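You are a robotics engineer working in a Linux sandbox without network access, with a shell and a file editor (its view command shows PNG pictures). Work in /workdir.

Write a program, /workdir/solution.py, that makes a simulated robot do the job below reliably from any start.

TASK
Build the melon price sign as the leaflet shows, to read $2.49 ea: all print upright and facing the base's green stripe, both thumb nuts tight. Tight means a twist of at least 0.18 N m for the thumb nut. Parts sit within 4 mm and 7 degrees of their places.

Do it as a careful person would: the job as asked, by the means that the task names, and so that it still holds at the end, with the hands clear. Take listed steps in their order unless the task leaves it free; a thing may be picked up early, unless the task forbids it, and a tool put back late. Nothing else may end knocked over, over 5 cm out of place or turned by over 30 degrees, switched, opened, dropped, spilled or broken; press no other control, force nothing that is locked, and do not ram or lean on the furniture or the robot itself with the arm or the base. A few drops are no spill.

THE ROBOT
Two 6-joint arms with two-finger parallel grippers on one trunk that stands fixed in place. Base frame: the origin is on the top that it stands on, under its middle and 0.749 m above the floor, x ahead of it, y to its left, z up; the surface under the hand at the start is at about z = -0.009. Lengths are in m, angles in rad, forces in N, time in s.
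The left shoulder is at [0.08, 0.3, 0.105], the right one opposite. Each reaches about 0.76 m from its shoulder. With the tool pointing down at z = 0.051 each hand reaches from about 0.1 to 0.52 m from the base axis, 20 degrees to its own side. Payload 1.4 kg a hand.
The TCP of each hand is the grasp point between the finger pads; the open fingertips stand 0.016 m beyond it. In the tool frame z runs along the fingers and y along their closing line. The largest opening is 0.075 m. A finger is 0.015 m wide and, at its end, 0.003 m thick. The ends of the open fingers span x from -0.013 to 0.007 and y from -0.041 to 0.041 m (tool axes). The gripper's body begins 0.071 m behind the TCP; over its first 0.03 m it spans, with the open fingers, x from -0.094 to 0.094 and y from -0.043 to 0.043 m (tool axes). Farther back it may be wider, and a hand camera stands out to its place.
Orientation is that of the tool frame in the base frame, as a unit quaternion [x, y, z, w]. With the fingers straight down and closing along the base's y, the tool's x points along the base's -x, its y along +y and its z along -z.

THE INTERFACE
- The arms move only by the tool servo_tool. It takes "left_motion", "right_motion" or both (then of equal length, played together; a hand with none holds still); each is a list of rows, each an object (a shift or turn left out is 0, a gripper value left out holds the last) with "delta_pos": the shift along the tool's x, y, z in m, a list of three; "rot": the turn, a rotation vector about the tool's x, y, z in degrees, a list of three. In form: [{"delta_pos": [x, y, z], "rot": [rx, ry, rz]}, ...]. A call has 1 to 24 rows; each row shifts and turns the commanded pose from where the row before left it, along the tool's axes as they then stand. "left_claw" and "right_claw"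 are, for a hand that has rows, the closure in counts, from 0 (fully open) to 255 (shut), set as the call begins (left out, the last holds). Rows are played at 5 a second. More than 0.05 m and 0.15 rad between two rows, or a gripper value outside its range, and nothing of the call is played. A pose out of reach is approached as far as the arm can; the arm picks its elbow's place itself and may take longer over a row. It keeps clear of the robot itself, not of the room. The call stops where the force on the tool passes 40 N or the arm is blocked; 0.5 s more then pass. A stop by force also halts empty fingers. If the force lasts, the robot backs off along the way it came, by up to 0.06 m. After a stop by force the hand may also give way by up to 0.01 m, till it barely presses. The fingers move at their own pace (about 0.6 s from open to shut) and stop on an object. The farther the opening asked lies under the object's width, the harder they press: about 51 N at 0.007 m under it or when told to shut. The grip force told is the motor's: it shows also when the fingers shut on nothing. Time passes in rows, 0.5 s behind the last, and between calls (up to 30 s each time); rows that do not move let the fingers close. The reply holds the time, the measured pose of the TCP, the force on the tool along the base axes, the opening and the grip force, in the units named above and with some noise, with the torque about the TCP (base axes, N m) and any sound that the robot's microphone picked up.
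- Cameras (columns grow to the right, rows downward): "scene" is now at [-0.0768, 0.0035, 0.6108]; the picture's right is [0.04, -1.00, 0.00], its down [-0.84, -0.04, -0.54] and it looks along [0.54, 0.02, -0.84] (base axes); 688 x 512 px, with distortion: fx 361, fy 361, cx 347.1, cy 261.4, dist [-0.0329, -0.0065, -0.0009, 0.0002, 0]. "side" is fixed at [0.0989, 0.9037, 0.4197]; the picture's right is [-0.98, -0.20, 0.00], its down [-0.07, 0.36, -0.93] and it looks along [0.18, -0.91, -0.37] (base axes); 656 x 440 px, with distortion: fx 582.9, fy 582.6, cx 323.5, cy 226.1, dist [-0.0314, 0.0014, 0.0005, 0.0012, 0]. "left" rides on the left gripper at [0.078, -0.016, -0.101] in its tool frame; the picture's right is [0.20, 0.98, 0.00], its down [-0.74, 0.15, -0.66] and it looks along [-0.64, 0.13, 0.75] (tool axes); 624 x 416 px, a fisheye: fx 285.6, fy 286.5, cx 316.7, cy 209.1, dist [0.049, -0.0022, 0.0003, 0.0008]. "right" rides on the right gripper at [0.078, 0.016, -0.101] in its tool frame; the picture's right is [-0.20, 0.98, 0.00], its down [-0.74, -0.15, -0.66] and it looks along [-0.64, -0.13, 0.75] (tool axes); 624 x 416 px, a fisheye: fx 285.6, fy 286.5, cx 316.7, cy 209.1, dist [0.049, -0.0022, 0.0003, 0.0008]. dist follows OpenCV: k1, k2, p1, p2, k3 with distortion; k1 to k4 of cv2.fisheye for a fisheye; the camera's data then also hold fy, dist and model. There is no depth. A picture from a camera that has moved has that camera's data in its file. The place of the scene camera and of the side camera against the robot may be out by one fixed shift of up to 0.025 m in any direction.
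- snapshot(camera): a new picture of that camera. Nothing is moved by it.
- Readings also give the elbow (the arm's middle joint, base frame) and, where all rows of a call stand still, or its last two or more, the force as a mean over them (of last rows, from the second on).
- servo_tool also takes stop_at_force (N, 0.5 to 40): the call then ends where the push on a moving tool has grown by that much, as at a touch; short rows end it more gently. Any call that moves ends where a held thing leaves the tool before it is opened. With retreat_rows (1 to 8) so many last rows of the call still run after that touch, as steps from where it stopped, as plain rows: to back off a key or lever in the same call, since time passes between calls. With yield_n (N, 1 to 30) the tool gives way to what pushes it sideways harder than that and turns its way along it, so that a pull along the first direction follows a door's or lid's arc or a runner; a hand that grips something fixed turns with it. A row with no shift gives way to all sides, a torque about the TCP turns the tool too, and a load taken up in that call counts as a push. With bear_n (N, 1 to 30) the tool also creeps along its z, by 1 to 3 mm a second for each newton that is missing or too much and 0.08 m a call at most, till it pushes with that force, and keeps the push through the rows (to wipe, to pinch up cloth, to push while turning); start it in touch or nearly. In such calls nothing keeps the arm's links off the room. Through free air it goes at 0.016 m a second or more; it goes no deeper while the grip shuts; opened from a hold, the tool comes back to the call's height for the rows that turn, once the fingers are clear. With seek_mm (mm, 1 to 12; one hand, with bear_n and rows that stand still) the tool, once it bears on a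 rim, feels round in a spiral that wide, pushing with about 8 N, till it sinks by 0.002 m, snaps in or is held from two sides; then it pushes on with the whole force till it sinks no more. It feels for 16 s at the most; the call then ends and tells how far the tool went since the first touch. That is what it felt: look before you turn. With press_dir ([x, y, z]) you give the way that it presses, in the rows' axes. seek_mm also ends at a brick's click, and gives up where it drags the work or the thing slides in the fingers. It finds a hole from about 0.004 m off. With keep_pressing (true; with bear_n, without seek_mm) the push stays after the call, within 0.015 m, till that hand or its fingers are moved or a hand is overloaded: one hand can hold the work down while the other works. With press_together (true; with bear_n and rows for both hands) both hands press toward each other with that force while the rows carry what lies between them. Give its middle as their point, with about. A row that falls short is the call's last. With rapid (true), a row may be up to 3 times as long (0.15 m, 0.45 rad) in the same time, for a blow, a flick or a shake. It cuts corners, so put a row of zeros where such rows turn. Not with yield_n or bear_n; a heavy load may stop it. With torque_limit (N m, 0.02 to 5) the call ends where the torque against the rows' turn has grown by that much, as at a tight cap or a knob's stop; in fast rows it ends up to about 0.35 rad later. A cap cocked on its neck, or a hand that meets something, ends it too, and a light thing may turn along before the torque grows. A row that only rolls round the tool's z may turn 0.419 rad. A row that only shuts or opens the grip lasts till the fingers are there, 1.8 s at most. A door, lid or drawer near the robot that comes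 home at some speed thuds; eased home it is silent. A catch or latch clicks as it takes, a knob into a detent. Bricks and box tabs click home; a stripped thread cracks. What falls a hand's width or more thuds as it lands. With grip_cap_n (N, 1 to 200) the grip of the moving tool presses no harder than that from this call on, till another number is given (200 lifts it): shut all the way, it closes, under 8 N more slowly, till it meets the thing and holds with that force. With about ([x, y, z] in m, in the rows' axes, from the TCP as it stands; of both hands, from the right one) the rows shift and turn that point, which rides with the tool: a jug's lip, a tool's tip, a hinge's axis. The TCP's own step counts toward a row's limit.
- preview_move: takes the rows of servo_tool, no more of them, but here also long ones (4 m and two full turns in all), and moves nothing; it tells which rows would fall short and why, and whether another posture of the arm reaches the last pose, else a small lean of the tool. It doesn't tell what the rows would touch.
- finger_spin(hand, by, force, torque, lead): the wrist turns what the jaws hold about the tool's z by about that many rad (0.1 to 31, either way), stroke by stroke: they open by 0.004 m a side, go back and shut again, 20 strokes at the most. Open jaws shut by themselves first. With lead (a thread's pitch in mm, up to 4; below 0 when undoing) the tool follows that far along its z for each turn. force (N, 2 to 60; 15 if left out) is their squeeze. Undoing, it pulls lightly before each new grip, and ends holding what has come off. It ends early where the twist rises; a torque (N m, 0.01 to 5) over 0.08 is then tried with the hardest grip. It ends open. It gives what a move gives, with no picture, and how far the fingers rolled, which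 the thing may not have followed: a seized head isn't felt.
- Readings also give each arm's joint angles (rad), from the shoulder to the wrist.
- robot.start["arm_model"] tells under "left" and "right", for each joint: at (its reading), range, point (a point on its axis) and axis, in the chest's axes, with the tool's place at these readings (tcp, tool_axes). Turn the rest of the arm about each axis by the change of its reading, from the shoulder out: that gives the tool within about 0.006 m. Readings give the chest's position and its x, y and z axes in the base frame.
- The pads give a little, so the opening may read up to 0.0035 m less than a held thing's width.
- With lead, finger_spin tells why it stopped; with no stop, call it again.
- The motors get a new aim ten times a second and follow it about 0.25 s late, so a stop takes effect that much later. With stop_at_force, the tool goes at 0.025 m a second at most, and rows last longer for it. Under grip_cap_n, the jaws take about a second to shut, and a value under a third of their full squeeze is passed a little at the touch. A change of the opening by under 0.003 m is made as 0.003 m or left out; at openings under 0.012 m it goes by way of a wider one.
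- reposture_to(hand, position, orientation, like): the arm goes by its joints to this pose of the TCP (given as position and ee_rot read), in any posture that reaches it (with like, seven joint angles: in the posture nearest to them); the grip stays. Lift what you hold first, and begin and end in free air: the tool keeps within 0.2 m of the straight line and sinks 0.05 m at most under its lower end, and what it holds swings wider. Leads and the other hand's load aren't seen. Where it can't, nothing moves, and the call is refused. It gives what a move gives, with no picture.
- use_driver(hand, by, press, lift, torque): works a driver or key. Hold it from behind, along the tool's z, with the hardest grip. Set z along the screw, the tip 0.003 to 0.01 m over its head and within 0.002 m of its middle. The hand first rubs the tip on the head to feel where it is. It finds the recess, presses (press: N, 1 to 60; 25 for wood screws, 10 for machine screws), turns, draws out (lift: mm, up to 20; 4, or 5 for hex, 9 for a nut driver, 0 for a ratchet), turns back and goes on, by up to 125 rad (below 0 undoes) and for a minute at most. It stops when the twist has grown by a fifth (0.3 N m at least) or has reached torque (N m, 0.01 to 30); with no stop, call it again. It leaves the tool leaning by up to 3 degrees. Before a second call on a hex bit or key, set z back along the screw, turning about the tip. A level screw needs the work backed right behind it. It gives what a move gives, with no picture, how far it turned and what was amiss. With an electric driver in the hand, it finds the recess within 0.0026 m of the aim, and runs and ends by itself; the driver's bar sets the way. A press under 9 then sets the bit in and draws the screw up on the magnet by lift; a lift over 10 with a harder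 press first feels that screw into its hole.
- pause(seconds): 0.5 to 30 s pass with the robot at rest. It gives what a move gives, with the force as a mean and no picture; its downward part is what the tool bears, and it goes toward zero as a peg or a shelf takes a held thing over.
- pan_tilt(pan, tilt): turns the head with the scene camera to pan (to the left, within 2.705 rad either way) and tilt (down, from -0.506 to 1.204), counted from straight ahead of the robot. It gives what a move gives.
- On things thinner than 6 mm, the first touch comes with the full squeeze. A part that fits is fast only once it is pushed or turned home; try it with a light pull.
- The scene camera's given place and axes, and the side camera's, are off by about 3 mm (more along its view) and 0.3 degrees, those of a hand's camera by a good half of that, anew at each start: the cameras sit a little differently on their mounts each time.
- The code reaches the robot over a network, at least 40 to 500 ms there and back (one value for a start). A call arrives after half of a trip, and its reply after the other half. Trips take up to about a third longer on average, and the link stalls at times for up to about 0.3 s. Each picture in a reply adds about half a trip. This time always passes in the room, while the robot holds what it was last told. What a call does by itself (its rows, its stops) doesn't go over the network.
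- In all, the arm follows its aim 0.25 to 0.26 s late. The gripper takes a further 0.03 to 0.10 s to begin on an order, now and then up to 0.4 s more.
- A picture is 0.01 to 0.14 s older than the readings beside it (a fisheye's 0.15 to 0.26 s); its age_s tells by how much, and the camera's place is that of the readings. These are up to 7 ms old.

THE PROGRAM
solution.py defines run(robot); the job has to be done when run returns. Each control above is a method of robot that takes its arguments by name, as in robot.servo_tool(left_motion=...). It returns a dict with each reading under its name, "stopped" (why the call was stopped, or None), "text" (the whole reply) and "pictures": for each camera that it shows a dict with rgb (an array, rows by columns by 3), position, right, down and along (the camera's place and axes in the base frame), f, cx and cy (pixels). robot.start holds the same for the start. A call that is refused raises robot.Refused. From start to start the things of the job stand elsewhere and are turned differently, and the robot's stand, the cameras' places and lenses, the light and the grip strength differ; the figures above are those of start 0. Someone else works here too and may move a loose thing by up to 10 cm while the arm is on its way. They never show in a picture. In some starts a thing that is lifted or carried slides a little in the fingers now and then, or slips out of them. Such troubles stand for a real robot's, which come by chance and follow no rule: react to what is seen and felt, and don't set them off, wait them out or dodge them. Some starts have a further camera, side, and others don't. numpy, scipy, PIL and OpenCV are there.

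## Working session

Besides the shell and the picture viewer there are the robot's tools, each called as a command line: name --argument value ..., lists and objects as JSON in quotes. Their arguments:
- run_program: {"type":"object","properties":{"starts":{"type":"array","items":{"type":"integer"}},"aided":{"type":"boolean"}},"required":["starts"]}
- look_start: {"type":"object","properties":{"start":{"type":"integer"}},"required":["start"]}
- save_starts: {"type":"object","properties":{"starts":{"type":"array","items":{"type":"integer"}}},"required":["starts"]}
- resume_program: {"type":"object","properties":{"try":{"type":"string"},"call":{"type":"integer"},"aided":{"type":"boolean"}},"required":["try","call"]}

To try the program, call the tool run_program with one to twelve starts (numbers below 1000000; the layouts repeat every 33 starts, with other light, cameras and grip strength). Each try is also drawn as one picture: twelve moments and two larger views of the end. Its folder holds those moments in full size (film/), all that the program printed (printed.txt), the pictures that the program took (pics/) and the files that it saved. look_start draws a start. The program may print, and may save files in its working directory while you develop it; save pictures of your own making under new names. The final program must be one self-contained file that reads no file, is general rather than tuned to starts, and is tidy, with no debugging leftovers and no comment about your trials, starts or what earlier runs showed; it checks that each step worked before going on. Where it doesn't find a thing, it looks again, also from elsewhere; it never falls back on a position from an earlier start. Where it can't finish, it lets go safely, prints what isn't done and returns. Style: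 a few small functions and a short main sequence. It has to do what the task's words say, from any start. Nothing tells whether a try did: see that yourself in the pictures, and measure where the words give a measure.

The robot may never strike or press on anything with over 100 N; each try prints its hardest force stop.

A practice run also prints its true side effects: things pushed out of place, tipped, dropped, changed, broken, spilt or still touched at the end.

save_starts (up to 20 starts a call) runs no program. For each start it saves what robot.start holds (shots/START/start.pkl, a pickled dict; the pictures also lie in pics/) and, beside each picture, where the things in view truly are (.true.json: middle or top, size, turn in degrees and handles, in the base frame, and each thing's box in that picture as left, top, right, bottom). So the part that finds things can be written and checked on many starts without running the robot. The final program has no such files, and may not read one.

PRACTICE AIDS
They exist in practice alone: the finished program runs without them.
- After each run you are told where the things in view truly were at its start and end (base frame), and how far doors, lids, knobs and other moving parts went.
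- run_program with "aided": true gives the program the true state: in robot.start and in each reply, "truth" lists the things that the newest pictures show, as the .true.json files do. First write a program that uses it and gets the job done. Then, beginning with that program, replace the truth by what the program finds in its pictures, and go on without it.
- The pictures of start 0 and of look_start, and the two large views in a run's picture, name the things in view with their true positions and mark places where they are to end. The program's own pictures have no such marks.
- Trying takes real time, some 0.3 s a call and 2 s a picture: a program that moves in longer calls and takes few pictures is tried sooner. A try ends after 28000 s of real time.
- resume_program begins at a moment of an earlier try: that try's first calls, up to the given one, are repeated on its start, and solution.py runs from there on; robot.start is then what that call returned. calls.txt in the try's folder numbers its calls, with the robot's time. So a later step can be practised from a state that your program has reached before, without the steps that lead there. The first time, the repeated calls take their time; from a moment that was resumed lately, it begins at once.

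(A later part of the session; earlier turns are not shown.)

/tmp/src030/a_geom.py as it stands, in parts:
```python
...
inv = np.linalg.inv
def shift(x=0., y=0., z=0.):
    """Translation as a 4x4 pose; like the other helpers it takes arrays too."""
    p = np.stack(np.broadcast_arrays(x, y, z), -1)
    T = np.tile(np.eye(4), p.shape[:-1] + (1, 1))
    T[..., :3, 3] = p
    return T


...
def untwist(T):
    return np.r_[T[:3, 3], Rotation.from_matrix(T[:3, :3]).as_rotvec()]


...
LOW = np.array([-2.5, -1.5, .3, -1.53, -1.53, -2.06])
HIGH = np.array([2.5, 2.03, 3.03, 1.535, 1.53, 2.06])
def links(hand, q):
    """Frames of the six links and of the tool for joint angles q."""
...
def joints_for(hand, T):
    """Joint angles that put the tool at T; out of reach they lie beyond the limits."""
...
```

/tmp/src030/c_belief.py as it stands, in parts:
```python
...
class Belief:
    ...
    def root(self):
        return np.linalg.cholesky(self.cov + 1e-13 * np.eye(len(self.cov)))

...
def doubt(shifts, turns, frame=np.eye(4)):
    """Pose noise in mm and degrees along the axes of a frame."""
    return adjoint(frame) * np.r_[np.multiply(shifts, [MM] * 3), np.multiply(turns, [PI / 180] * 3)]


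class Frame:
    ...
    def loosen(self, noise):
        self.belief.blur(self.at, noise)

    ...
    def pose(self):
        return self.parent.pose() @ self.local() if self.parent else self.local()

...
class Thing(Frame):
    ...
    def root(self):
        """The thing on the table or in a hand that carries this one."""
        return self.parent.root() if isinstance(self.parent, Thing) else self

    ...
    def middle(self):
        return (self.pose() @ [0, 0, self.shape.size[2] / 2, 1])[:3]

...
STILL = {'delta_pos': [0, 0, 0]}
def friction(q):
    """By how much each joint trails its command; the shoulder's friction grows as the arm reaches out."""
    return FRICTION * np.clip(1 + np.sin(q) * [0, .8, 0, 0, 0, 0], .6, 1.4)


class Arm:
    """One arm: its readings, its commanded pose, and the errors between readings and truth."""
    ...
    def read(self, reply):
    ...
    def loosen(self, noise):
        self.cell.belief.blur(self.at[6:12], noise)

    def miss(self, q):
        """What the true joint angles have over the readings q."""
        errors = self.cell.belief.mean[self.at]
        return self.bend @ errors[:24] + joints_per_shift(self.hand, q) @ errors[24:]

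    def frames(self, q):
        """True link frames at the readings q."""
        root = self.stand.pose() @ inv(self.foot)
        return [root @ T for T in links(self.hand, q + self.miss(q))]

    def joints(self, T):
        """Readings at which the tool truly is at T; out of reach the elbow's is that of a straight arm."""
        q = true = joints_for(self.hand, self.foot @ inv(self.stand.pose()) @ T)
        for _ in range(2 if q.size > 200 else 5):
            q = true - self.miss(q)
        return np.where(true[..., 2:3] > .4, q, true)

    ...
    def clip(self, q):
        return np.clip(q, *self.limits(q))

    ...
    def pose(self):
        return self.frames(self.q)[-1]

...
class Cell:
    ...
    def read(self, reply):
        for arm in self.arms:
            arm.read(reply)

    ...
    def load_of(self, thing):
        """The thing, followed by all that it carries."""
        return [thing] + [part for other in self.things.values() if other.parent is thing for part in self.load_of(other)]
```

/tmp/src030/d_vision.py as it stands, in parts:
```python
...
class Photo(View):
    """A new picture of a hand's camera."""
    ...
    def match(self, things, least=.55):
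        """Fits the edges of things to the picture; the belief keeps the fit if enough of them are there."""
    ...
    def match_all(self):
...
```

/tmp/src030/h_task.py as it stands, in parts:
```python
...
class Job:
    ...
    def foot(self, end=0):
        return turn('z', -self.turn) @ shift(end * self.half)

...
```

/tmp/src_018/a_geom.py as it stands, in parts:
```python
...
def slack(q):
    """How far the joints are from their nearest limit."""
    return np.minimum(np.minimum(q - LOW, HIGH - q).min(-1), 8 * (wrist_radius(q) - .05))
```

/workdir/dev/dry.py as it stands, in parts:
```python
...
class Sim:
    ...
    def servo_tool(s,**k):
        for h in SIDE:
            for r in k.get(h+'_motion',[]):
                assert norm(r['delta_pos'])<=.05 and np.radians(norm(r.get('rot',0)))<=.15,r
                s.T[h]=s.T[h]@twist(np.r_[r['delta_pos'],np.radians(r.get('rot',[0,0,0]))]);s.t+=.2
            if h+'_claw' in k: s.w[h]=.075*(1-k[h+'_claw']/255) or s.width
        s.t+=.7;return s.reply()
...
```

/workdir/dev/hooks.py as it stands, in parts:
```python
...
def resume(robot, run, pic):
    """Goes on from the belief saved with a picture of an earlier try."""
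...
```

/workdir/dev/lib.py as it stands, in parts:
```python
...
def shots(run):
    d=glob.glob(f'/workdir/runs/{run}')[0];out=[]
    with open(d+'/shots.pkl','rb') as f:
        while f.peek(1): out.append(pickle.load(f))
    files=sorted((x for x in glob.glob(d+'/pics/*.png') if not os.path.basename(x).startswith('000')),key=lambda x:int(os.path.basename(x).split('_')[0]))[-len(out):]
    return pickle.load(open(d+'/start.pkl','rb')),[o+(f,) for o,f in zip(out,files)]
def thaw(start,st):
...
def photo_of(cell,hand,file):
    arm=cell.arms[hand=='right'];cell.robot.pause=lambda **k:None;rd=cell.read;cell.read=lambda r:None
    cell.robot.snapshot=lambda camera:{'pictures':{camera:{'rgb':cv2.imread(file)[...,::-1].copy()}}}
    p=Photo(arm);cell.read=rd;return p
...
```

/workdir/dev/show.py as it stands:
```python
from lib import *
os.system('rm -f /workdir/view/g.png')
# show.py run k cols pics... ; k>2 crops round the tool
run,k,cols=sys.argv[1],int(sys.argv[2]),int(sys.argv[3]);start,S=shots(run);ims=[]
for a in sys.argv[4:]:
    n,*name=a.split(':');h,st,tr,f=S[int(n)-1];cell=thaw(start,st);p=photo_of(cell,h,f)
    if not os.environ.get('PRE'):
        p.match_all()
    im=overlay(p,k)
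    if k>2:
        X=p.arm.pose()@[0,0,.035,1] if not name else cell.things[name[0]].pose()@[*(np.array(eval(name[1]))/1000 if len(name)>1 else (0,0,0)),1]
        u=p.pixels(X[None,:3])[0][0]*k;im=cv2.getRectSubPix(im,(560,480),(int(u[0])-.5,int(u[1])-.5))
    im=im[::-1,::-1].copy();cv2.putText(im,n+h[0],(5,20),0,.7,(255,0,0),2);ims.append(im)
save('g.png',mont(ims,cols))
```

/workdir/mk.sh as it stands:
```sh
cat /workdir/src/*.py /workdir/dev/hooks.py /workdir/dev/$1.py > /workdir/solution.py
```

View /workdir/runs/030_start180/film.png

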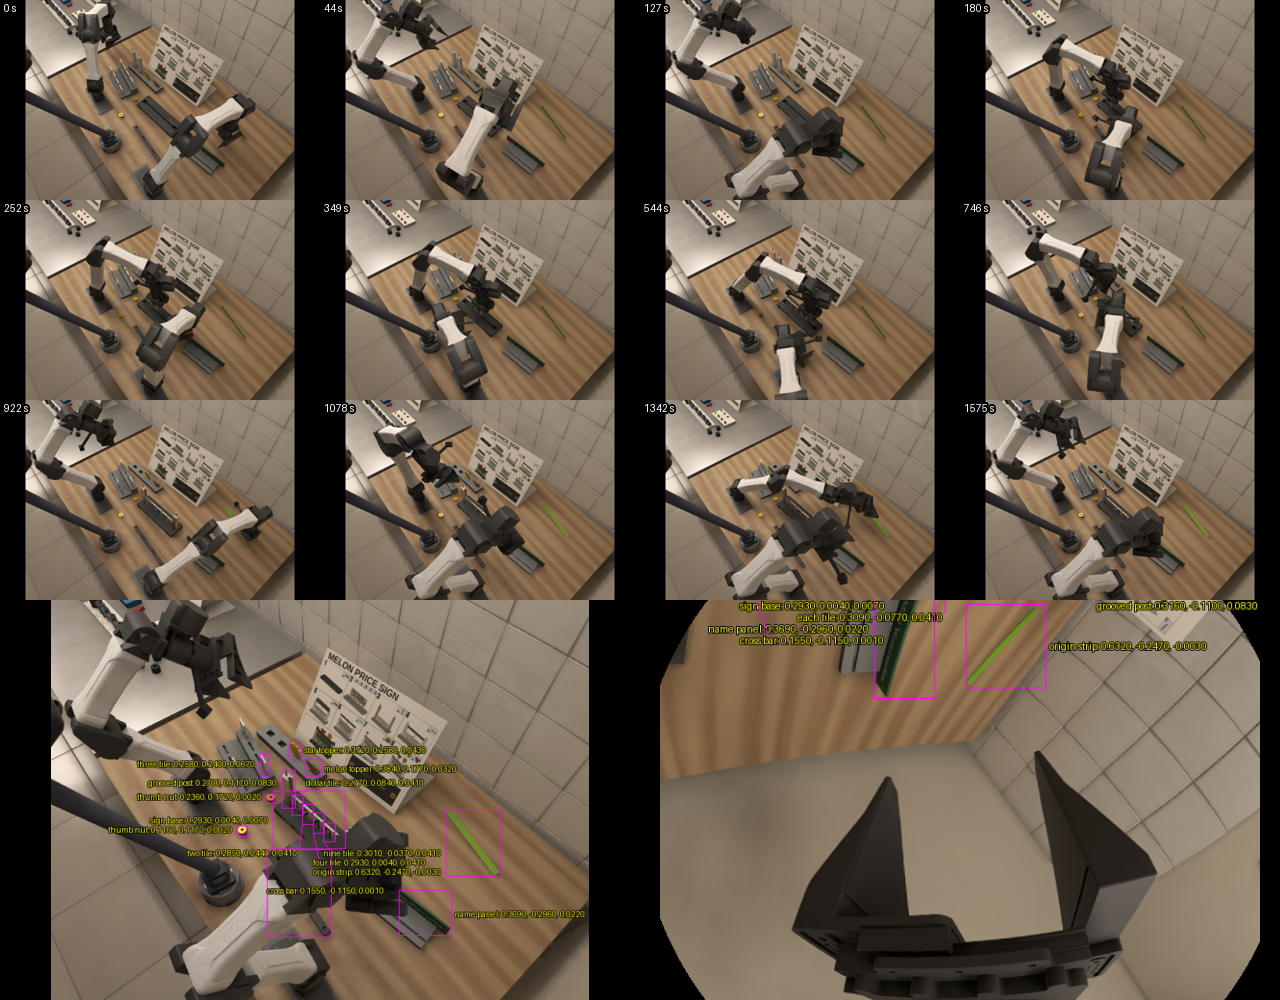

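```bash
cd /workdir/dev && cat > hb.py <<'E'
from lib import *
np.set_printoptions(precision=3)
start,S=shots(sys.argv[1])
for n in map(int,sys.argv[3:]):
    h,st,tr,f=S[n-1];cell=thaw(start,st);a=cell.arms[sys.argv[2]=='r']
    print(n,st['calls'],'q',a.q,'aim-q',joints_for(a.hand,a.aim)-a.q,'bias',a.bias,'pos',a.pose()[:3,3],'strip',cell.things['origin strip'].middle(), 'slack %.2f'%a.slack(a.q))
print(LOW,HIGH,a.miss(a.q))
E
python hb.py 030_start180 r 216 217 218 219 220 221 222 239 240; python show.py 030_start180 2 2 217 219 220 221; sed -n 726,736p ../runs/030_start180/calls.txt; sed -n 1,119p ../src/a_geom.py | sed -n 60,119p
```

```text
216 726 q [ 0.026  0.338  2.19  -0.639  0.22  -0.549] aim-q [ 0.002  0.014  0.003 -0.003 -0.001 -0.001] bias [ 0. -0. -0.  0. -0.  0.] pos [ 0.57  -0.226  0.056] strip [ 0.61  -0.241  0.001] slack 0.84
217 730 q [ 0.027  0.906  0.789  1.186 -0.16  -1.671] aim-q [-0.003  0.01  -0.003  0.004 -0.008 -0.006] bias [ 0. -0. -0.  0. -0.  0.] pos [ 0.596 -0.267  0.05 ] strip [ 0.61  -0.241  0.001] slack 0.18
218 737 q [-0.067  0.921  0.911  1.093 -0.014 -1.65 ] aim-q [-0.003 -0.031 -0.019 -0.003 -0.002  0.   ] bias [ 0. -0. -0.  0. -0.  0.] pos [ 0.591 -0.287  0.013] strip [ 0.617 -0.244  0.001] slack 0.28
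219 743 q [-0.061  0.938  0.79   1.184 -0.01  -1.651] aim-q [ 0.001 -0.055 -0.008  0.002  0.006 -0.002] bias [-0.    -0.014 -0.005  0.001  0.001 -0.   ] pos [ 0.595 -0.286  0.036] strip [ 0.616 -0.244  0.002] slack 0.18
220 749 q [-0.065  0.938  0.865  1.087 -0.01  -1.649] aim-q [ 0.001 -0.055  0.005 -0.001  0.002  0.001] bias [ 0.    -0.017  0.    -0.     0.     0.   ] pos [ 0.602 -0.287  0.017] strip [ 0.615 -0.244  0.002] slack 0.28
221 755 q [-0.064  0.936  0.89   1.046 -0.01  -1.649] aim-q [-0.    -0.042  0.017 -0.013  0.004  0.001] bias [-0.    -0.02   0.007 -0.005  0.001  0.   ] pos [ 0.605 -0.288  0.013] strip [ 0.615 -0.243  0.002] slack 0.32
222 767 q [ 0.055  0.949  0.937  0.965  0.3   -1.847] aim-q [ 0.005 -0.02  -0.018 -0.009  0.006 -0.003] bias [ 0.    -0.001  0.002 -0.003 -0.001 -0.   ] pos [ 0.609 -0.178  0.018] strip [ 0.615 -0.243  0.002] slack 0.21
239 826 q [ 0.243  0.505  1.796 -0.195 -0.111  0.435] aim-q [ 0.006  0.009  0.003 -0.004 -0.007 -0.005] bias [ 0. -0.  0. -0. -0. -0.] pos [ 0.607 -0.205  0.04 ] strip [ 0.625 -0.243  0.002] slack 1.23
240 830 q [ 0.12   0.8    1.018  0.909 -0.475 -1.637] aim-q [ 0.004  0.01  -0.001  0.    -0.007 -0.003] bias [ 0. -0.  0. -0. -0. -0.] pos [ 0.615 -0.267  0.051] strip [ 0.637 -0.247  0.002] slack 0.42
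[-2.5  -1.5   0.3  -1.53 -1.53 -2.06] [2.5   2.03  3.03  1.535 1.53  2.06 ] [ 0.009  0.15  -0.163  0.149 -0.015  0.003]
726 877.2 s snapshot
727 880.1 s servo_tool
728 883.9 s servo_tool
729 885.0 s pause
730 885.1 s snapshot
731 887.4 s servo_tool
732 888.2 s servo_tool
733 892.2 s servo_tool
734 893.0 s servo_tool
735 900.9 s servo_tool
736 902.0 s pause


# ---------------------------------------------------------------- arm kinematics

SIDE = {'left': 1, 'right': -1}
DOWN = np.diag([-1., 1, -1, 1])
PAD = shift(z=.009)
AXES = [2, 1, 1, 1, 0, 2]
LOW = np.array([-2.5, -1.5, .3, -1.53, -1.53, -2.06])
HIGH = np.array([2.5, 2.03, 3.03, 1.535, 1.53, 2.06])


def links(hand, q):
    """Frames of the six links and of the tool for joint angles q."""
    T = [shift(.06, .3 * SIDE[hand], .064) @ turn('z', q[..., 0])]
    for step in (shift(.02, 0, .041) @ turn('y', q[..., 1]),
                 shift(z=.264) @ turn('y', q[..., 2] - PI / 2),
                 shift(.245, 0, .06) @ turn('y', q[..., 3] - PI / 2),
                 shift(z=-.074) @ turn('x', q[..., 4]),
                 shift(z=-.035) @ turn('z', q[..., 5]),
                 shift(-.044, 0, -.1313) @ DOWN):
        T.append(T[-1] @ step)
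    return T


def joints_for(hand, T):
    """Joint angles that put the tool at T; out of reach they lie beyond the limits."""
    wrist = (T @ [-.044, 0, -.1663, 1])[..., :3] - [.06, .3 * SIDE[hand], .105]
    pan = np.arctan2(wrist[..., 1], wrist[..., 0])
    M = turn('z', -pan) @ T @ DOWN
    pitch = np.arctan2(M[..., 0, 2], M[..., 2, 2])
    r = np.hypot(wrist[..., 0], wrist[..., 1]) - .02 + .074 * np.sin(pitch)
    z = wrist[..., 2] + .074 * np.cos(pitch)
    upper, fore = .264, np.hypot(.245, .06)
    bend = np.arccos(np.clip((r * r + z * z - upper ** 2 - fore ** 2) / (2 * upper * fore), -1, 1))
    shoulder = np.arctan2(r, z) - np.arctan2(fore * np.sin(bend), upper + fore * np.cos(bend))
    elbow = bend + np.arctan2(.06, .245)
    return np.stack([pan, shoulder, elbow, pitch + PI - shoulder - elbow,
                     -np.arcsin(np.clip(M[..., 1, 2], -1, 1)),
                     np.arctan2(M[..., 1, 0], M[..., 1, 1])], -1)


def jacobian(frames, centre):
    """The twist of the tool about a centre per radian of each joint."""
    axes = np.stack([T[..., :3, k] for T, k in zip(frames, AXES)], -2)
    levers = centre[..., None, :] - np.stack([T[..., :3, 3] for T in frames[:6]], -2)
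    return np.swapaxes(np.concatenate([np.cross(axes, levers), axes], -1), -1, -2)


def joints_per_shift(hand, q):
    """Joint changes that shift the tool along x, y and z, as far as the arm isn't stretched that way."""
    frames = links(hand, q)
    J = jacobian(frames, frames[-1][..., :3, 3])
    return np.linalg.solve(np.swapaxes(J, -1, -2) @ J + .025 ** 2 * np.eye(6), np.swapaxes(J[..., :3, :], -1, -2))


def wrist_radius(q):
    """How far the wrist is in front of the arm's upright axis; near it the arm can't be steered."""
    fore = q[..., 1] + q[..., 2]
    return .02 + .264 * np.sin(q[..., 1]) + .245 * np.sin(fore) - .06 * np.cos(fore) + .074 * np.sin(fore + q[..., 3])
```

View /workdir/view/g.png

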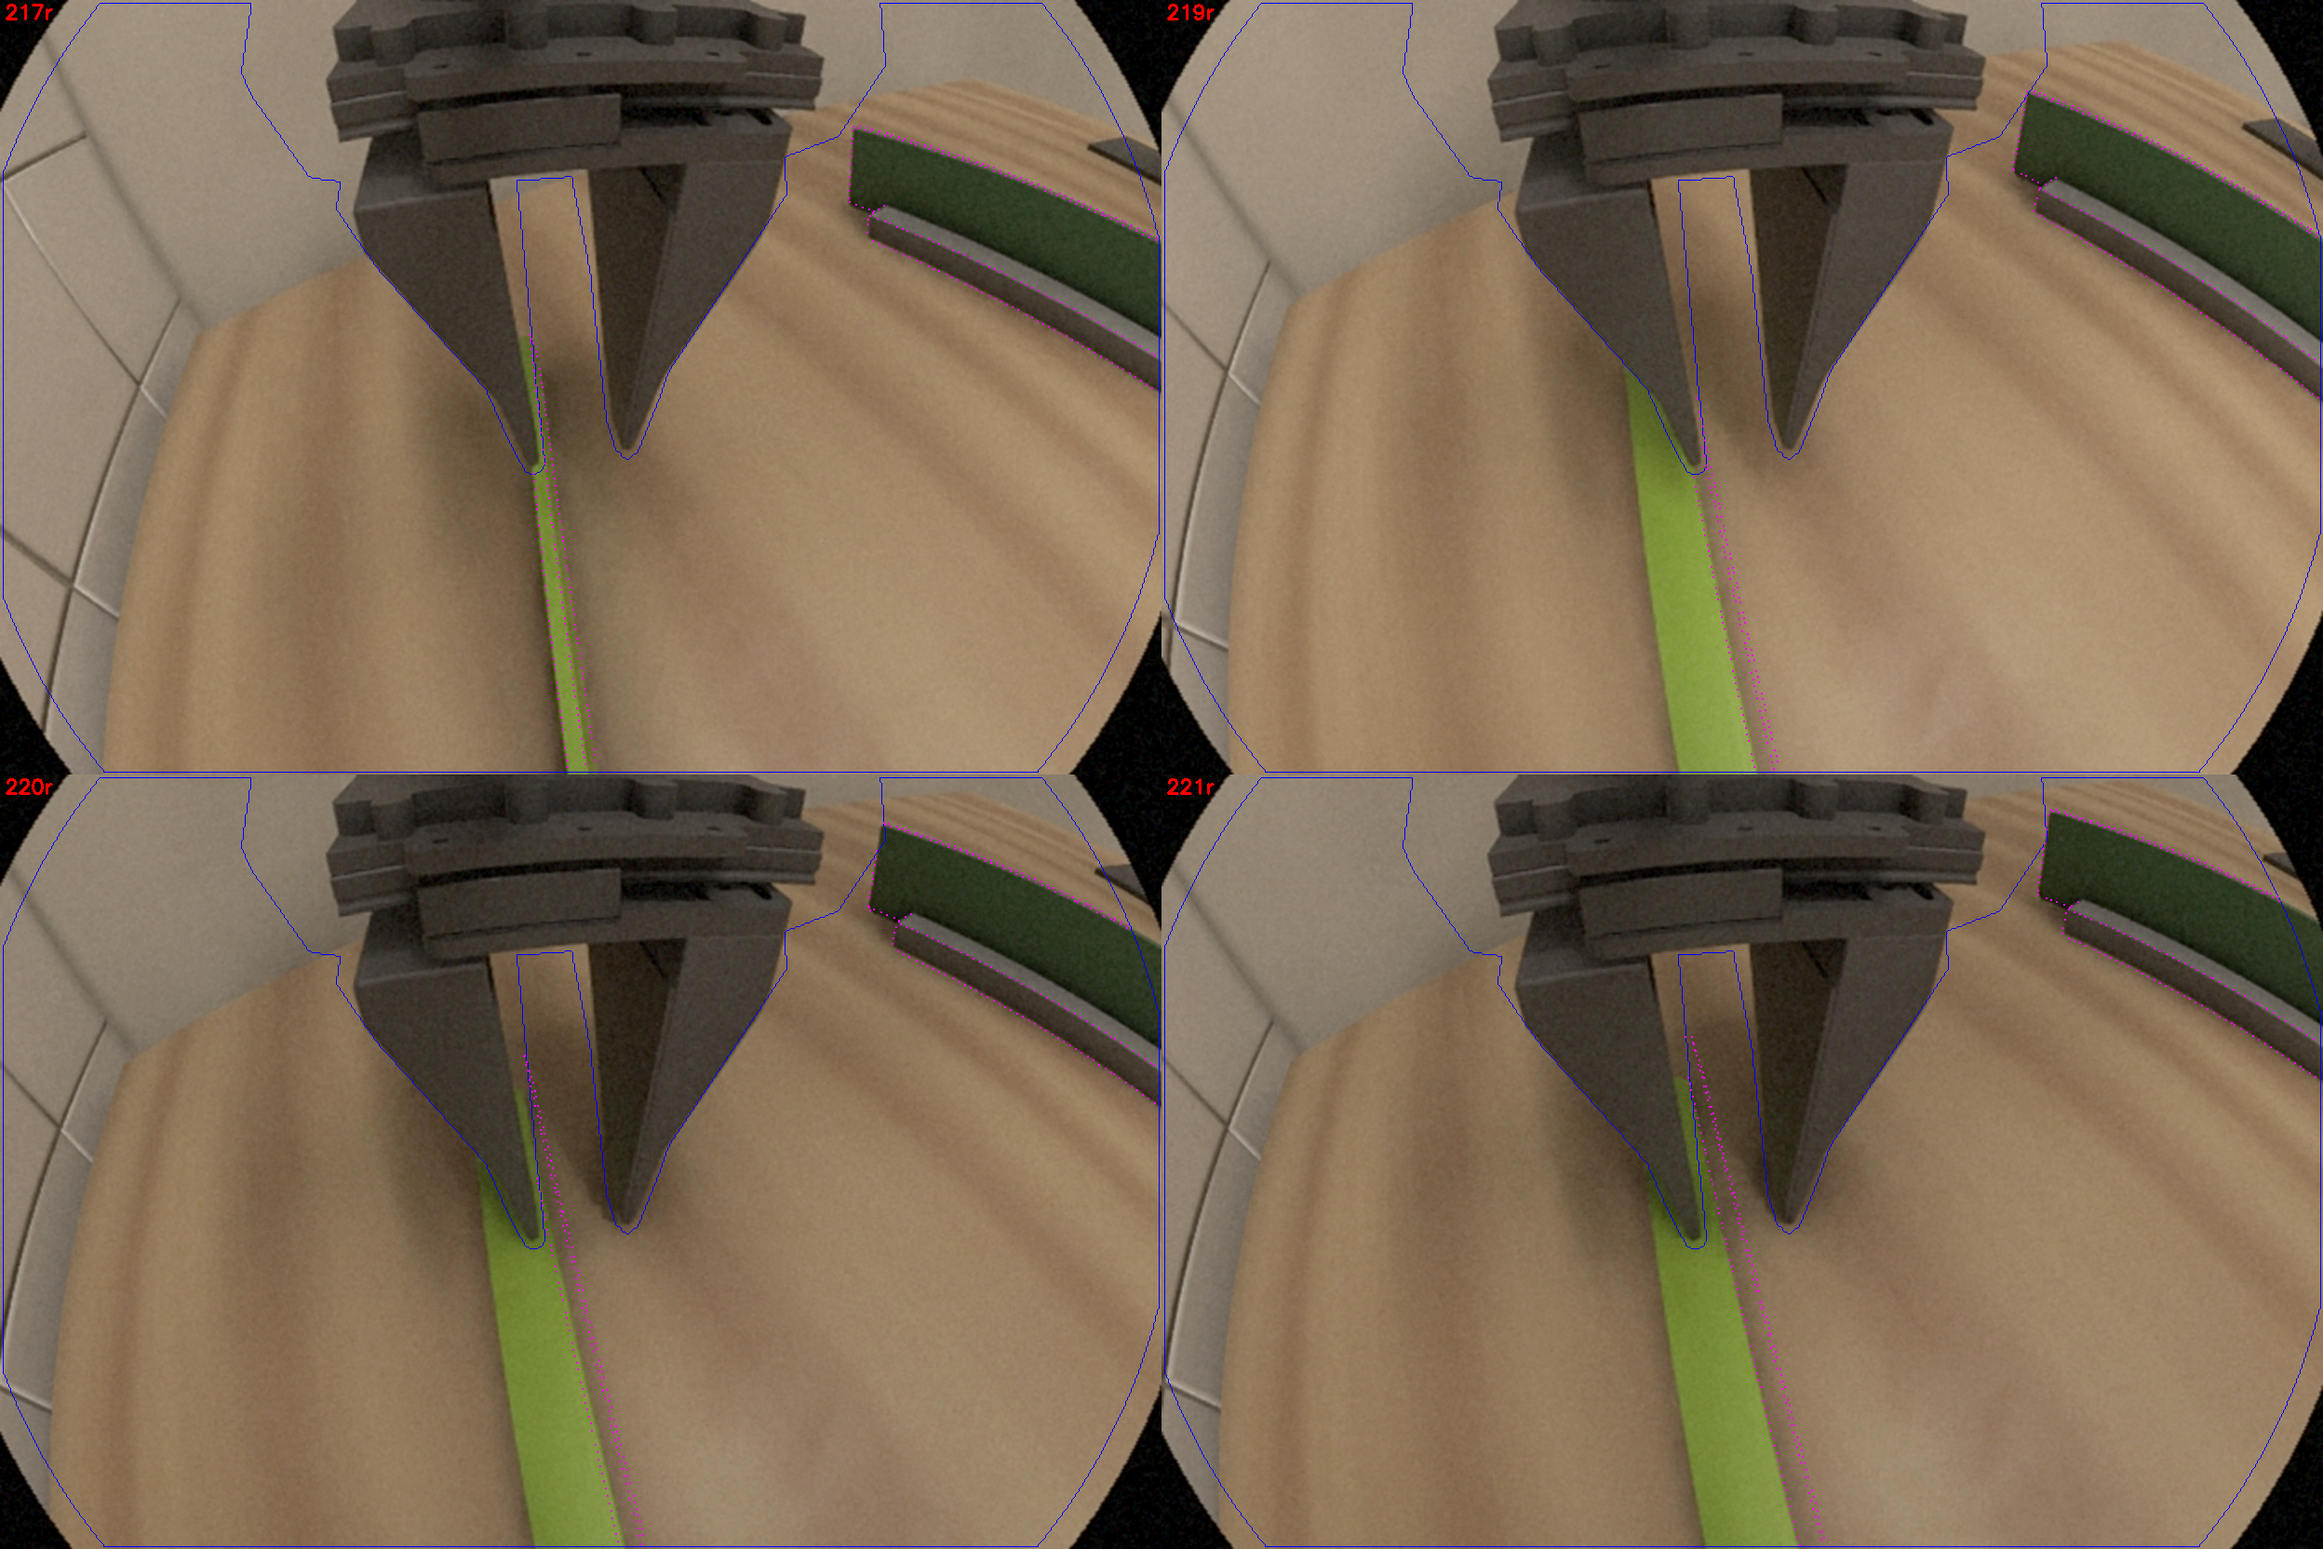

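```bash
cd /workdir && cat > dev/m4.py <<'E'
def run(robot):
    np.set_printoptions(precision=3)
    cell = resume(robot, '030_start180', 217); arm = cell.arms[1]
    def tell(s=''): print(s, 'q', arm.q[1:4], 'true', (arm.q + arm.miss(arm.q))[1:4], 'aim-q', (joints_for('right', arm.aim) - arm.q)[1:4], 'lag', 1000 * (arm.aim - links('right', arm.q)[-1])[[0, 2], 3], 'z %.3f' % arm.pose()[2, 3], cell.last['right_contact_force'])
    tell(); print(cell.belief.mean[arm.at][:6], cell.belief.mean[arm.at][24:], cell.last['right_joint angles'], cell.last['right_elbow'])
    for dx, dz in [(0, .005)] * 6 + [(0, -.005)] * 6 + [(.004, 0)] * 4 + [(0, .005)] * 4 + [(-.005, 0)] * 6:
        T = shift(dx, 0, dz) @ arm.aim; step, arm.aim = untwist(inv(arm.aim) @ T), T
        r = cell.robot.servo_tool(right_motion=[{'delta_pos': step[:3].tolist(), 'rot': np.degrees(step[3:]).tolist()}, STILL]); cell.read(r); tell((dx, dz)); print('      ', r['right_joint angles'], *[l[:250] for l in r['text'].split('\n') if 'reach' in l or 'allow' in l])
E
bash mk.sh m4
```

```text
(no output)
```

resume_program --try "030_start180" --call 730

```text
start 180: the program ran to its end; ended at 912 s after 27 calls; force stops 0; side effects: none; picture: runs/031_start180/film.png
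truly, at the start (base frame, m): sign base middle [0.293, 0.004, 0.007], turned -79.0 degrees; nine tile middle [0.202, 0.407, 0.035], turned -95.0 degrees; dollar tile middle [0.197, 0.353, 0.035], turned -95.0 degrees; two tile middle [0.188, 0.246, 0.035], turned -95.0 degrees; each tile middle [0.267, 0.347, 0.067], turned -95.0 degrees; four tile middle [0.262, 0.294, 0.067], turned -95.0 degrees; grooved post middle [0.353, 0.387, 0.083], turned -82.0 degrees; grooved post middle [0.362, 0.327, 0.083], turned -82.0 degrees; origin strip middle [0.614, -0.246, 0.004], turned 82.0 degrees; name panel middle [0.369, -0.296, 0.022], turned -74.0 degrees; cross bar middle [0.155, -0.115, 0.001], turned -88.0 degrees; melon topper middle [0.384, 0.177, 0.032], turned -82.0 degrees; star topper middle [0.372, 0.258, 0.043], turned -82.0 degrees; thumb nut middle [0.236, 0.172, 0.002], turned -156.0 degrees; thumb nut middle [0.116, 0.117, 0.002], turned 86.0 degrees; panel holder middle [0.345, -0.303, 0.002], turned -74.0 degrees
truly, at the end (base frame, m): sign base middle [0.293, 0.004, 0.007], turned -79.0 degrees; nine tile middle [0.301, -0.037, 0.041], turned -78.0 degrees; dollar tile middle [0.277, 0.084, 0.041], turned -79.0 degrees; two tile middle [0.285, 0.044, 0.041], turned -78.0 degrees; each tile middle [0.309, -0.077, 0.041], turned -79.0 degrees; four tile middle [0.293, 0.004, 0.041], turned -79.0 degrees; grooved post middle [0.316, -0.11, 0.083], turned 101.0 degrees; grooved post middle [0.27, 0.117, 0.083], turned -79.0 degrees; origin strip middle [0.614, -0.246, 0.004], turned 82.0 degrees; name panel middle [0.369, -0.296, 0.022], turned -74.0 degrees; cross bar middle [0.155, -0.115, 0.001], turned -88.0 degrees; melon topper middle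 [0.384, 0.177, 0.032], turned -82.0 degrees; star topper middle [0.372, 0.258, 0.043], turned -82.0 degrees; thumb nut middle [0.236, 0.172, 0.002], turned -156.0 degrees; thumb nut middle [0.116, 0.117, 0.002], turned 86.0 degrees; panel holder middle [0.345, -0.303, 0.002], turned -74.0 degrees
, 1.089, 0.0, 0.419, 1.372, 1.73, 1.676] right joints allow a turn about the tool's z of: [0.349, 0.0]
(0, 0.005) q [1.118 0.344 1.416] true [1.281 0.144 1.576] aim-q [ 0.016 -0.019  0.016] lag [-1.176 -4.244] z 0.055 [-2.9, 0.2, -0.5]
       [0.028, 1.117, 0.0, 0.347, 1.414, 1.728, 1.676] right joints allow a turn about the tool's z of: [0.349, 0.0]
(0, 0.005) q [1.112 0.337 1.404] true [1.27  0.149 1.558] aim-q [ 0.055 -0.097  0.08 ] lag [-5.276 -5.444] z 0.061 [-4.1, 0.3, 0.0]
       [0.026, 1.124, 0.0, 0.312, 1.417, 1.73, 1.676] right joints allow a turn about the tool's z of: [0.0, 0.0]
(0, 0.005) q [1.111 0.339 1.402] true [1.27  0.148 1.557] aim-q [ 0.048 -0.099  0.091] lag [-5.576 -0.944] z 0.061 [-2.7, 0.6, -0.7]
       [0.026, 1.124, 0.0, 0.312, 1.415, 1.73, 1.676] right hand out of reach, approached as far as the arm can: row 1 (row 1: joint 4 at its end (1 is at the shoulder); short by 0.006 m and 0.0 rad) right joints allow a turn about the tool's z of: [0.0, 0.0]
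(-0.005, 0) q [1.056 0.512 1.348] true [1.258 0.23  1.553] aim-q [ 0.035 -0.141  0.081] lag [ 2.724 19.056] z 0.044 [6.9, 0.8, 1.0]
       [0.024, 1.059, 0.0, 0.504, 1.353, 1.73, 1.674] right joints allow a turn about the tool's z of: [0.349, 0.0]
(-0.005, 0) q [0.992 0.616 1.304] true [1.183 0.36  1.495] aim-q [ 0.013 -0.079  0.045] lag [ 3.224 14.356] z 0.050 [7.1, 0.1, 1.4]
       [0.024, 0.99, 0.0, 0.62, 1.302, 1.731, 1.674] right joints allow a turn about the tool's z of: [0.349, -0.175]
(-0.005, 0) q [0.951 0.693 1.269] true [1.131 0.46  1.449] aim-q [ 0.001 -0.054  0.031] lag [ 2.924 14.256] z 0.051 [6.5, 0.7, 0.7]
       [0.024, 0.951, 0.0, 0.693, 1.269, 1.731, 1.674] right joints allow a turn about the tool's z of: [0.349, -0.175]
(-0.005, 0) q [0.905 0.778 1.23 ] true [1.074 0.568 1.397] aim-q [ 0.003 -0.058  0.033] lag [ 3.724 14.456] z 0.051 [10.9, -0.3, 1.6]
       [0.024, 0.906, 0.0, 0.778, 1.229, 1.733, 1.674] right joints allow a turn about the tool's z of: [0.349, -0.349]
(-0.005, 0) q [0.872 0.838 1.203] true [1.033 0.644 1.362] aim-q [-0.002 -0.049  0.029] lag [ 3.424 14.456] z 0.051 [5.4, 0.3, 0.7]
       [0.023, 0.873, 0.0, 0.836, 1.204, 1.733, 1.674] right joints allow a turn about the tool's z of: [0.349, -0.524]
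(-0.005, 0) q [0.843 0.89  1.18 ] true [0.998 0.708 1.332] aim-q [-0.007 -0.04   0.025] lag [ 3.024 14.356] z 0.052 [6.9, 0.9, 1.3]
       [0.023, 0.843, 0.0, 0.888, 1.182, 1.733, 1.672] right joints allow a turn about the tool's z of: [0.349, -0.698]
```

```bash
cd /workdir && grep -v "^       \[" runs/031_start180/printed.txt | cut -c1-200; grep -n "out of reach" runs/031_start180/printed.txt | cut -c1-220
```

```text
 q [0.906 0.787 1.186] true [1.074 0.579 1.353] aim-q [ 0.009 -0.002  0.004] lag [-0.476 -4.644] z 0.050 [-5.2, -0.1, -1.4]
[ 0.003  0.022 -0.     0.084 -0.016  0.006] [ 0.023  0.005 -0.008] [0.028, 0.906, 0.0, 0.789, 1.185, 1.731, 1.672] [0.2881, -0.2939, 0.268]
(0, 0.005) q [0.912 0.761 1.21 ] true [1.083 0.547 1.379] aim-q [ 0.008 -0.004  0.003] lag [ 0.024 -3.544] z 0.053 [-5.8, -0.2, -1.7]
(0, 0.005) q [0.921 0.722 1.238] true [1.095 0.5   1.411] aim-q [0.006 0.005 0.001] lag [-0.876 -4.544] z 0.059 [-5.8, 0.2, -0.6]
(0, 0.005) q [0.928 0.695 1.26 ] true [1.106 0.467 1.436] aim-q [ 0.006 -0.002  0.004] lag [-0.476 -2.644] z 0.062 [-5.5, 0.8, -0.2]
(0, 0.005) q [0.928 0.671 1.282] true [1.108 0.44  1.46 ] aim-q [ 0.014 -0.015  0.01 ] lag [ 0.324 -3.444] z 0.067 [-6.8, 0.1, -2.5]
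(0, 0.005) q [0.939 0.629 1.312] true [1.124 0.388 1.494] aim-q [ 0.015 -0.014  0.01 ] lag [ 0.024 -4.144] z 0.073 [-6.4, -0.1, -1.3]
(0, 0.005) q [0.954 0.579 1.346] true [1.144 0.328 1.533] aim-q [ 0.013 -0.011  0.01 ] lag [-0.376 -4.344] z 0.077 [-3.0, 0.0, -0.3]
(0, -0.005) q [0.956 0.604 1.334] true [1.144 0.355 1.52 ] aim-q [-0.002  0.012 -0.011] lag [ 0.924 -1.644] z 0.070 [6.5, 0.4, 2.2]
(0, -0.005) q [0.952 0.647 1.301] true [1.136 0.406 1.483] aim-q [-0.01   0.009 -0.008] lag [0.824 2.756] z 0.061 [3.2, 1.0, 1.9]
(0, -0.005) q [0.955 0.682 1.277] true [1.136 0.446 1.458] aim-q [-0.022  0.011 -0.013] lag [2.124 8.856] z 0.051 [5.4, 0.7, 1.8]
(0, -0.005) q [0.946 0.717 1.247] true [1.123 0.489 1.424] aim-q [-0.02   0.009 -0.008] lag [1.224 7.956] z 0.047 [5.8, 1.1, 1.1]
(0, -0.005) q [0.942 0.75  1.222] true [1.115 0.529 1.396] aim-q [-0.021  0.007 -0.009] lag [1.924 9.356] z 0.041 [1.5, -0.2, -0.9]
(0, -0.005) q [0.939 0.771 1.201] true [1.111 0.554 1.373] aim-q [-0.023  0.014 -0.011] lag [1.024 8.356] z 0.037 [6.5, -0.5, 1.1]
(0.004, 0) q [0.943 0.732 1.213] true [1.119 0.507 1.389] aim-q [ 0.003 -0.002  0.002] lag [ 0.024 -1.144] z 0.046 [-4.9, 0.1, -1.6]
(0.004, 0) q [0.966 0.675 1.237] true [1.149 0.435 1.42 ] aim-q [ 0.014 -0.009  0.008] lag [-0.576 -5.144] z 0.049 [-7.2, 0.8, -1.6]
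(0.004, 0) q [1.004 0.609 1.269] true [1.196 0.349 1.462] aim-q [ 0.015 -0.018  0.011] lag [ 0.224 -3.644] z 0.047 [-5.9, -0.1, -1.8]
(0.004, 0) q [1.056 0.504 1.319] true [1.259 0.222 1.523] aim-q [ 0.013 -0.008  0.007] lag [-0.476 -5.244] z 0.048 [-5.3, -0.6, -1.4]
(0, 0.005) q [1.085 0.426 1.369] true [1.283 0.156 1.566] aim-q [ 0.006  0.006 -0.001] lag [-0.676 -5.144] z 0.052 [-4.5, -0.3, -1.1]
(0, 0.005) q [1.118 0.344 1.416] true [1.281 0.144 1.576] aim-q [ 0.016 -0.019  0.016] lag [-1.176 -4.244] z 0.055 [-2.9, 0.2, -0.5]
(0, 0.005) q [1.112 0.337 1.404] true [1.27  0.149 1.558] aim-q [ 0.055 -0.097  0.08 ] lag [-5.276 -5.444] z 0.061 [-4.1, 0.3, 0.0]
(0, 0.005) q [1.111 0.339 1.402] true [1.27  0.148 1.557] aim-q [ 0.048 -0.099  0.091] lag [-5.576 -0.944] z 0.061 [-2.7, 0.6, -0.7]
(-0.005, 0) q [1.056 0.512 1.348] true [1.258 0.23  1.553] aim-q [ 0.035 -0.141  0.081] lag [ 2.724 19.056] z 0.044 [6.9, 0.8, 1.0]
(-0.005, 0) q [0.992 0.616 1.304] true [1.183 0.36  1.495] aim-q [ 0.013 -0.079  0.045] lag [ 3.224 14.356] z 0.050 [7.1, 0.1, 1.4]
(-0.005, 0) q [0.951 0.693 1.269] true [1.131 0.46  1.449] aim-q [ 0.001 -0.054  0.031] lag [ 2.924 14.256] z 0.051 [6.5, 0.7, 0.7]
(-0.005, 0) q [0.905 0.778 1.23 ] true [1.074 0.568 1.397] aim-q [ 0.003 -0.058  0.033] lag [ 3.724 14.456] z 0.051 [10.9, -0.3, 1.6]
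(-0.005, 0) q [0.872 0.838 1.203] true [1.033 0.644 1.362] aim-q [-0.002 -0.049  0.029] lag [ 3.424 14.456] z 0.051 [5.4, 0.3, 0.7]
(-0.005, 0) q [0.843 0.89  1.18 ] true [0.998 0.708 1.332] aim-q [-0.007 -0.04   0.025] lag [ 3.024 14.356] z 0.052 [6.9, 0.9, 1.3]
42:       [0.026, 1.124, 0.0, 0.312, 1.415, 1.73, 1.676] right hand out of reach, approached as far as the arm can: row 1 (row 1: joint 4 at its end (1 is at the shoulder); short by 0.006 m and 0.0 rad) right joints allo
```

```bash
cd /workdir && cat > dev/m4.py <<'E'
def run(robot):
    np.set_printoptions(precision=3)
    cell = resume(robot, '030_start180', 217); arm = cell.arms[1]
    for dx, dz in [(-.04, .01), (.02, 0), (.02, 0), (.006, 0), (.005, 0), (.004, 0), (.002, 0), (-.02, 0)]:
        T = shift(dx, 0, dz) @ arm.aim; step, arm.aim = untwist(inv(arm.aim) @ T), T
        r = cell.robot.servo_tool(right_motion=[{'delta_pos': step[:3].tolist(), 'rot': np.degrees(step[3:]).tolist()}, STILL]); cell.read(r); Photo(arm)
        print(arm.q[1:4], r['right_contact_force'])
E
bash mk.sh m4; cd dev; cat > hb2.py <<'E'
from lib import *
np.set_printoptions(precision=3)
start,S=shots('030_start180')
h,st,tr,f=S[216];cell=thaw(start,st);a=cell.arms[1];part=cell.things['origin strip']
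rel=inv(part.pose())@a.frames(joints_for('right',a.aim)-friction(a.q)*np.sign(joints_for('right',a.aim)-a.q))[-1]
photo_of(cell,h,f).match_all()
T=part.pose()@rel
print(joints_for('right',a.foot@inv(a.stand.pose())@T),a.joints(T),a.clip(a.joints(T)),T[:3,3],a.frames(a.clip(a.joints(T)))[-1][:3,3])
E
python hb2.py
```

```text
[ 0.03   1.171  0.388  1.447 -0.18  -1.672] [ 0.03   1.171  0.388  1.447 -0.18  -1.672] [ 0.03   1.171  0.573  1.332 -0.18  -1.672] [ 0.602 -0.27   0.05 ] [ 0.577 -0.268 -0.029]
```

resume_program --try "030_start180" --call 730

```text
start 180: the program ran to its end; ended at 904 s after 25 calls; force stops 0; side effects: none; picture: runs/032_start180/film.png
truly, at the start (base frame, m): sign base middle [0.293, 0.004, 0.007], turned -79.0 degrees; nine tile middle [0.202, 0.407, 0.035], turned -95.0 degrees; dollar tile middle [0.197, 0.353, 0.035], turned -95.0 degrees; two tile middle [0.188, 0.246, 0.035], turned -95.0 degrees; each tile middle [0.267, 0.347, 0.067], turned -95.0 degrees; four tile middle [0.262, 0.294, 0.067], turned -95.0 degrees; grooved post middle [0.353, 0.387, 0.083], turned -82.0 degrees; grooved post middle [0.362, 0.327, 0.083], turned -82.0 degrees; origin strip middle [0.614, -0.246, 0.004], turned 82.0 degrees; name panel middle [0.369, -0.296, 0.022], turned -74.0 degrees; cross bar middle [0.155, -0.115, 0.001], turned -88.0 degrees; melon topper middle [0.384, 0.177, 0.032], turned -82.0 degrees; star topper middle [0.372, 0.258, 0.043], turned -82.0 degrees; thumb nut middle [0.236, 0.172, 0.002], turned -156.0 degrees; thumb nut middle [0.116, 0.117, 0.002], turned 86.0 degrees; panel holder middle [0.345, -0.303, 0.002], turned -74.0 degrees
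truly, at the end (base frame, m): sign base middle [0.293, 0.004, 0.007], turned -79.0 degrees; nine tile middle [0.301, -0.037, 0.041], turned -78.0 degrees; dollar tile middle [0.277, 0.084, 0.041], turned -79.0 degrees; two tile middle [0.285, 0.044, 0.041], turned -78.0 degrees; each tile middle [0.309, -0.077, 0.041], turned -79.0 degrees; four tile middle [0.293, 0.004, 0.041], turned -79.0 degrees; grooved post middle [0.316, -0.11, 0.083], turned 101.0 degrees; grooved post middle [0.27, 0.117, 0.083], turned -79.0 degrees; origin strip middle [0.614, -0.246, 0.004], turned 82.0 degrees; name panel middle [0.369, -0.296, 0.022], turned -74.0 degrees; cross bar middle [0.155, -0.115, 0.001], turned -88.0 degrees; melon topper middle [0.384, 0.177, 0.032], turned -82.0 degrees; star topper middle [0.372, 0.258, 0.043], turned -82.0 degrees; thumb nut middle [0.236, 0.172, 0.002], turned -156.0 degrees; thumb nut middle [0.116, 0.117, 0.002], turned 86.0 degrees; panel holder middle [0.345, -0.303, 0.002], turned -74.0 degrees
[0.715 1.126 1.071] [8.0, -0.3, 1.9]
[0.784 0.959 1.132] [-6.4, 1.0, -1.0]
[0.92  0.729 1.233] [-6.0, 0.6, -1.5]
[0.97  0.631 1.28 ] [-4.8, 0.2, -1.0]
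[1.022 0.533 1.325] [-6.2, 1.4, -1.5]
[1.101 0.378 1.402] [-4.6, 0.4, -0.8]
[1.125 0.334 1.421] [-2.0, 0.1, -0.2]
[0.922 0.766 1.224] [11.6, 1.2, 1.9]
```

```bash
cd /workdir/dev && cat > hb3.py <<'E'
from lib import *
np.set_printoptions(precision=1)
start,S=shots('032_start180')
def plain(a,q):
    e=a.cell.belief.mean[a.at]; root=a.stand.pose()@inv(a.foot)@shift(*e[24:])
    return [root@T for T in links(a.hand,q+a.bend@e[:24])]
joint=Arm.frames
for h,st,tr,f in S:
    Arm.frames=joint;cell=thaw(start,st);a=cell.arms[1];A=a.pose()
    Arm.frames=plain;B=a.pose()
    for k in range(2):
        a.stand.loosen(doubt(8,1.,inv(a.stand.pose())@B)); p=photo_of(cell,h,f); sh=p.match(cell.load_of(cell.things['panel holder'])+cell.load_of(cell.things['base'])+[cell.things['origin strip']],least=.3)
    C=a.pose()
    print('%.3f'%a.q[2],'share %.2f'%sh,'seen-joint model',1000*(C-A)[:3,3],np.degrees(untwist(C@inv(A))[3:]),' seen-shift model',1000*(C-B)[:3,3],np.degrees(untwist(C@inv(B))[3:]),1000*cell.things['origin strip'].middle())
E
python hb3.py
```

```text
1.126 share 0.86 seen-joint model [-1.1 -0.9 -4.2] [-0.4  0.9 -0.1]  seen-shift model [-3.6 -1.  -6.5] [-0.4  0.9 -0.1] [ 610.  -241.     0.7]
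0.959 share 0.94 seen-joint model [-3.2 -1.4 -6.7] [-0.7  1.7 -0.1]  seen-shift model [-6.7 -1.6 -9.4] [-0.7  1.7 -0.1] [ 610.  -241.     0.7]
0.729 share 0.97 seen-joint model [-7.8 -3.7 -5.9] [-0.6  1.1 -0. ]  seen-shift model [-14.1  -4.   -9.6] [-0.7  1.1 -0. ] [ 609.7 -240.8    0.8]
0.631 share 0.93 seen-joint model [-7.4 -4.5 -9. ] [-0.8  1.9 -0.2]  seen-shift model [-15.8  -4.9 -13.6] [-0.9  1.9 -0.2] [ 609.5 -240.9    0.8]
0.533 share 0.96 seen-joint model [ -5.7  -5.5 -16.2] [-1.3  4.  -0.3]  seen-shift model [-16.9  -6.1 -21.9] [-1.4  3.9 -0.3] [ 609.4 -240.7    0.8]
0.378 share 0.94 seen-joint model [ -4.8  -6.8 -13.9] [-1.2  3.6 -0.5]  seen-shift model [-20.4  -7.6 -21.4] [-1.3  3.4 -0.5] [ 609.6 -240.7    0.9]
0.334 share 0.93 seen-joint model [ -4.9  -7.1 -14.5] [-1.3  3.7 -0.5]  seen-shift model [-21.   -8.  -22.1] [-1.3  3.5 -0.5] [ 609.5 -240.7    0.9]
0.766 share 0.95 seen-joint model [-6.8 -6.9 -7.5] [-0.6  1.4 -0.5]  seen-shift model [-12.8  -7.1 -11. ] [-0.7  1.4 -0.5] [ 609.9 -240.9    0.8]
```

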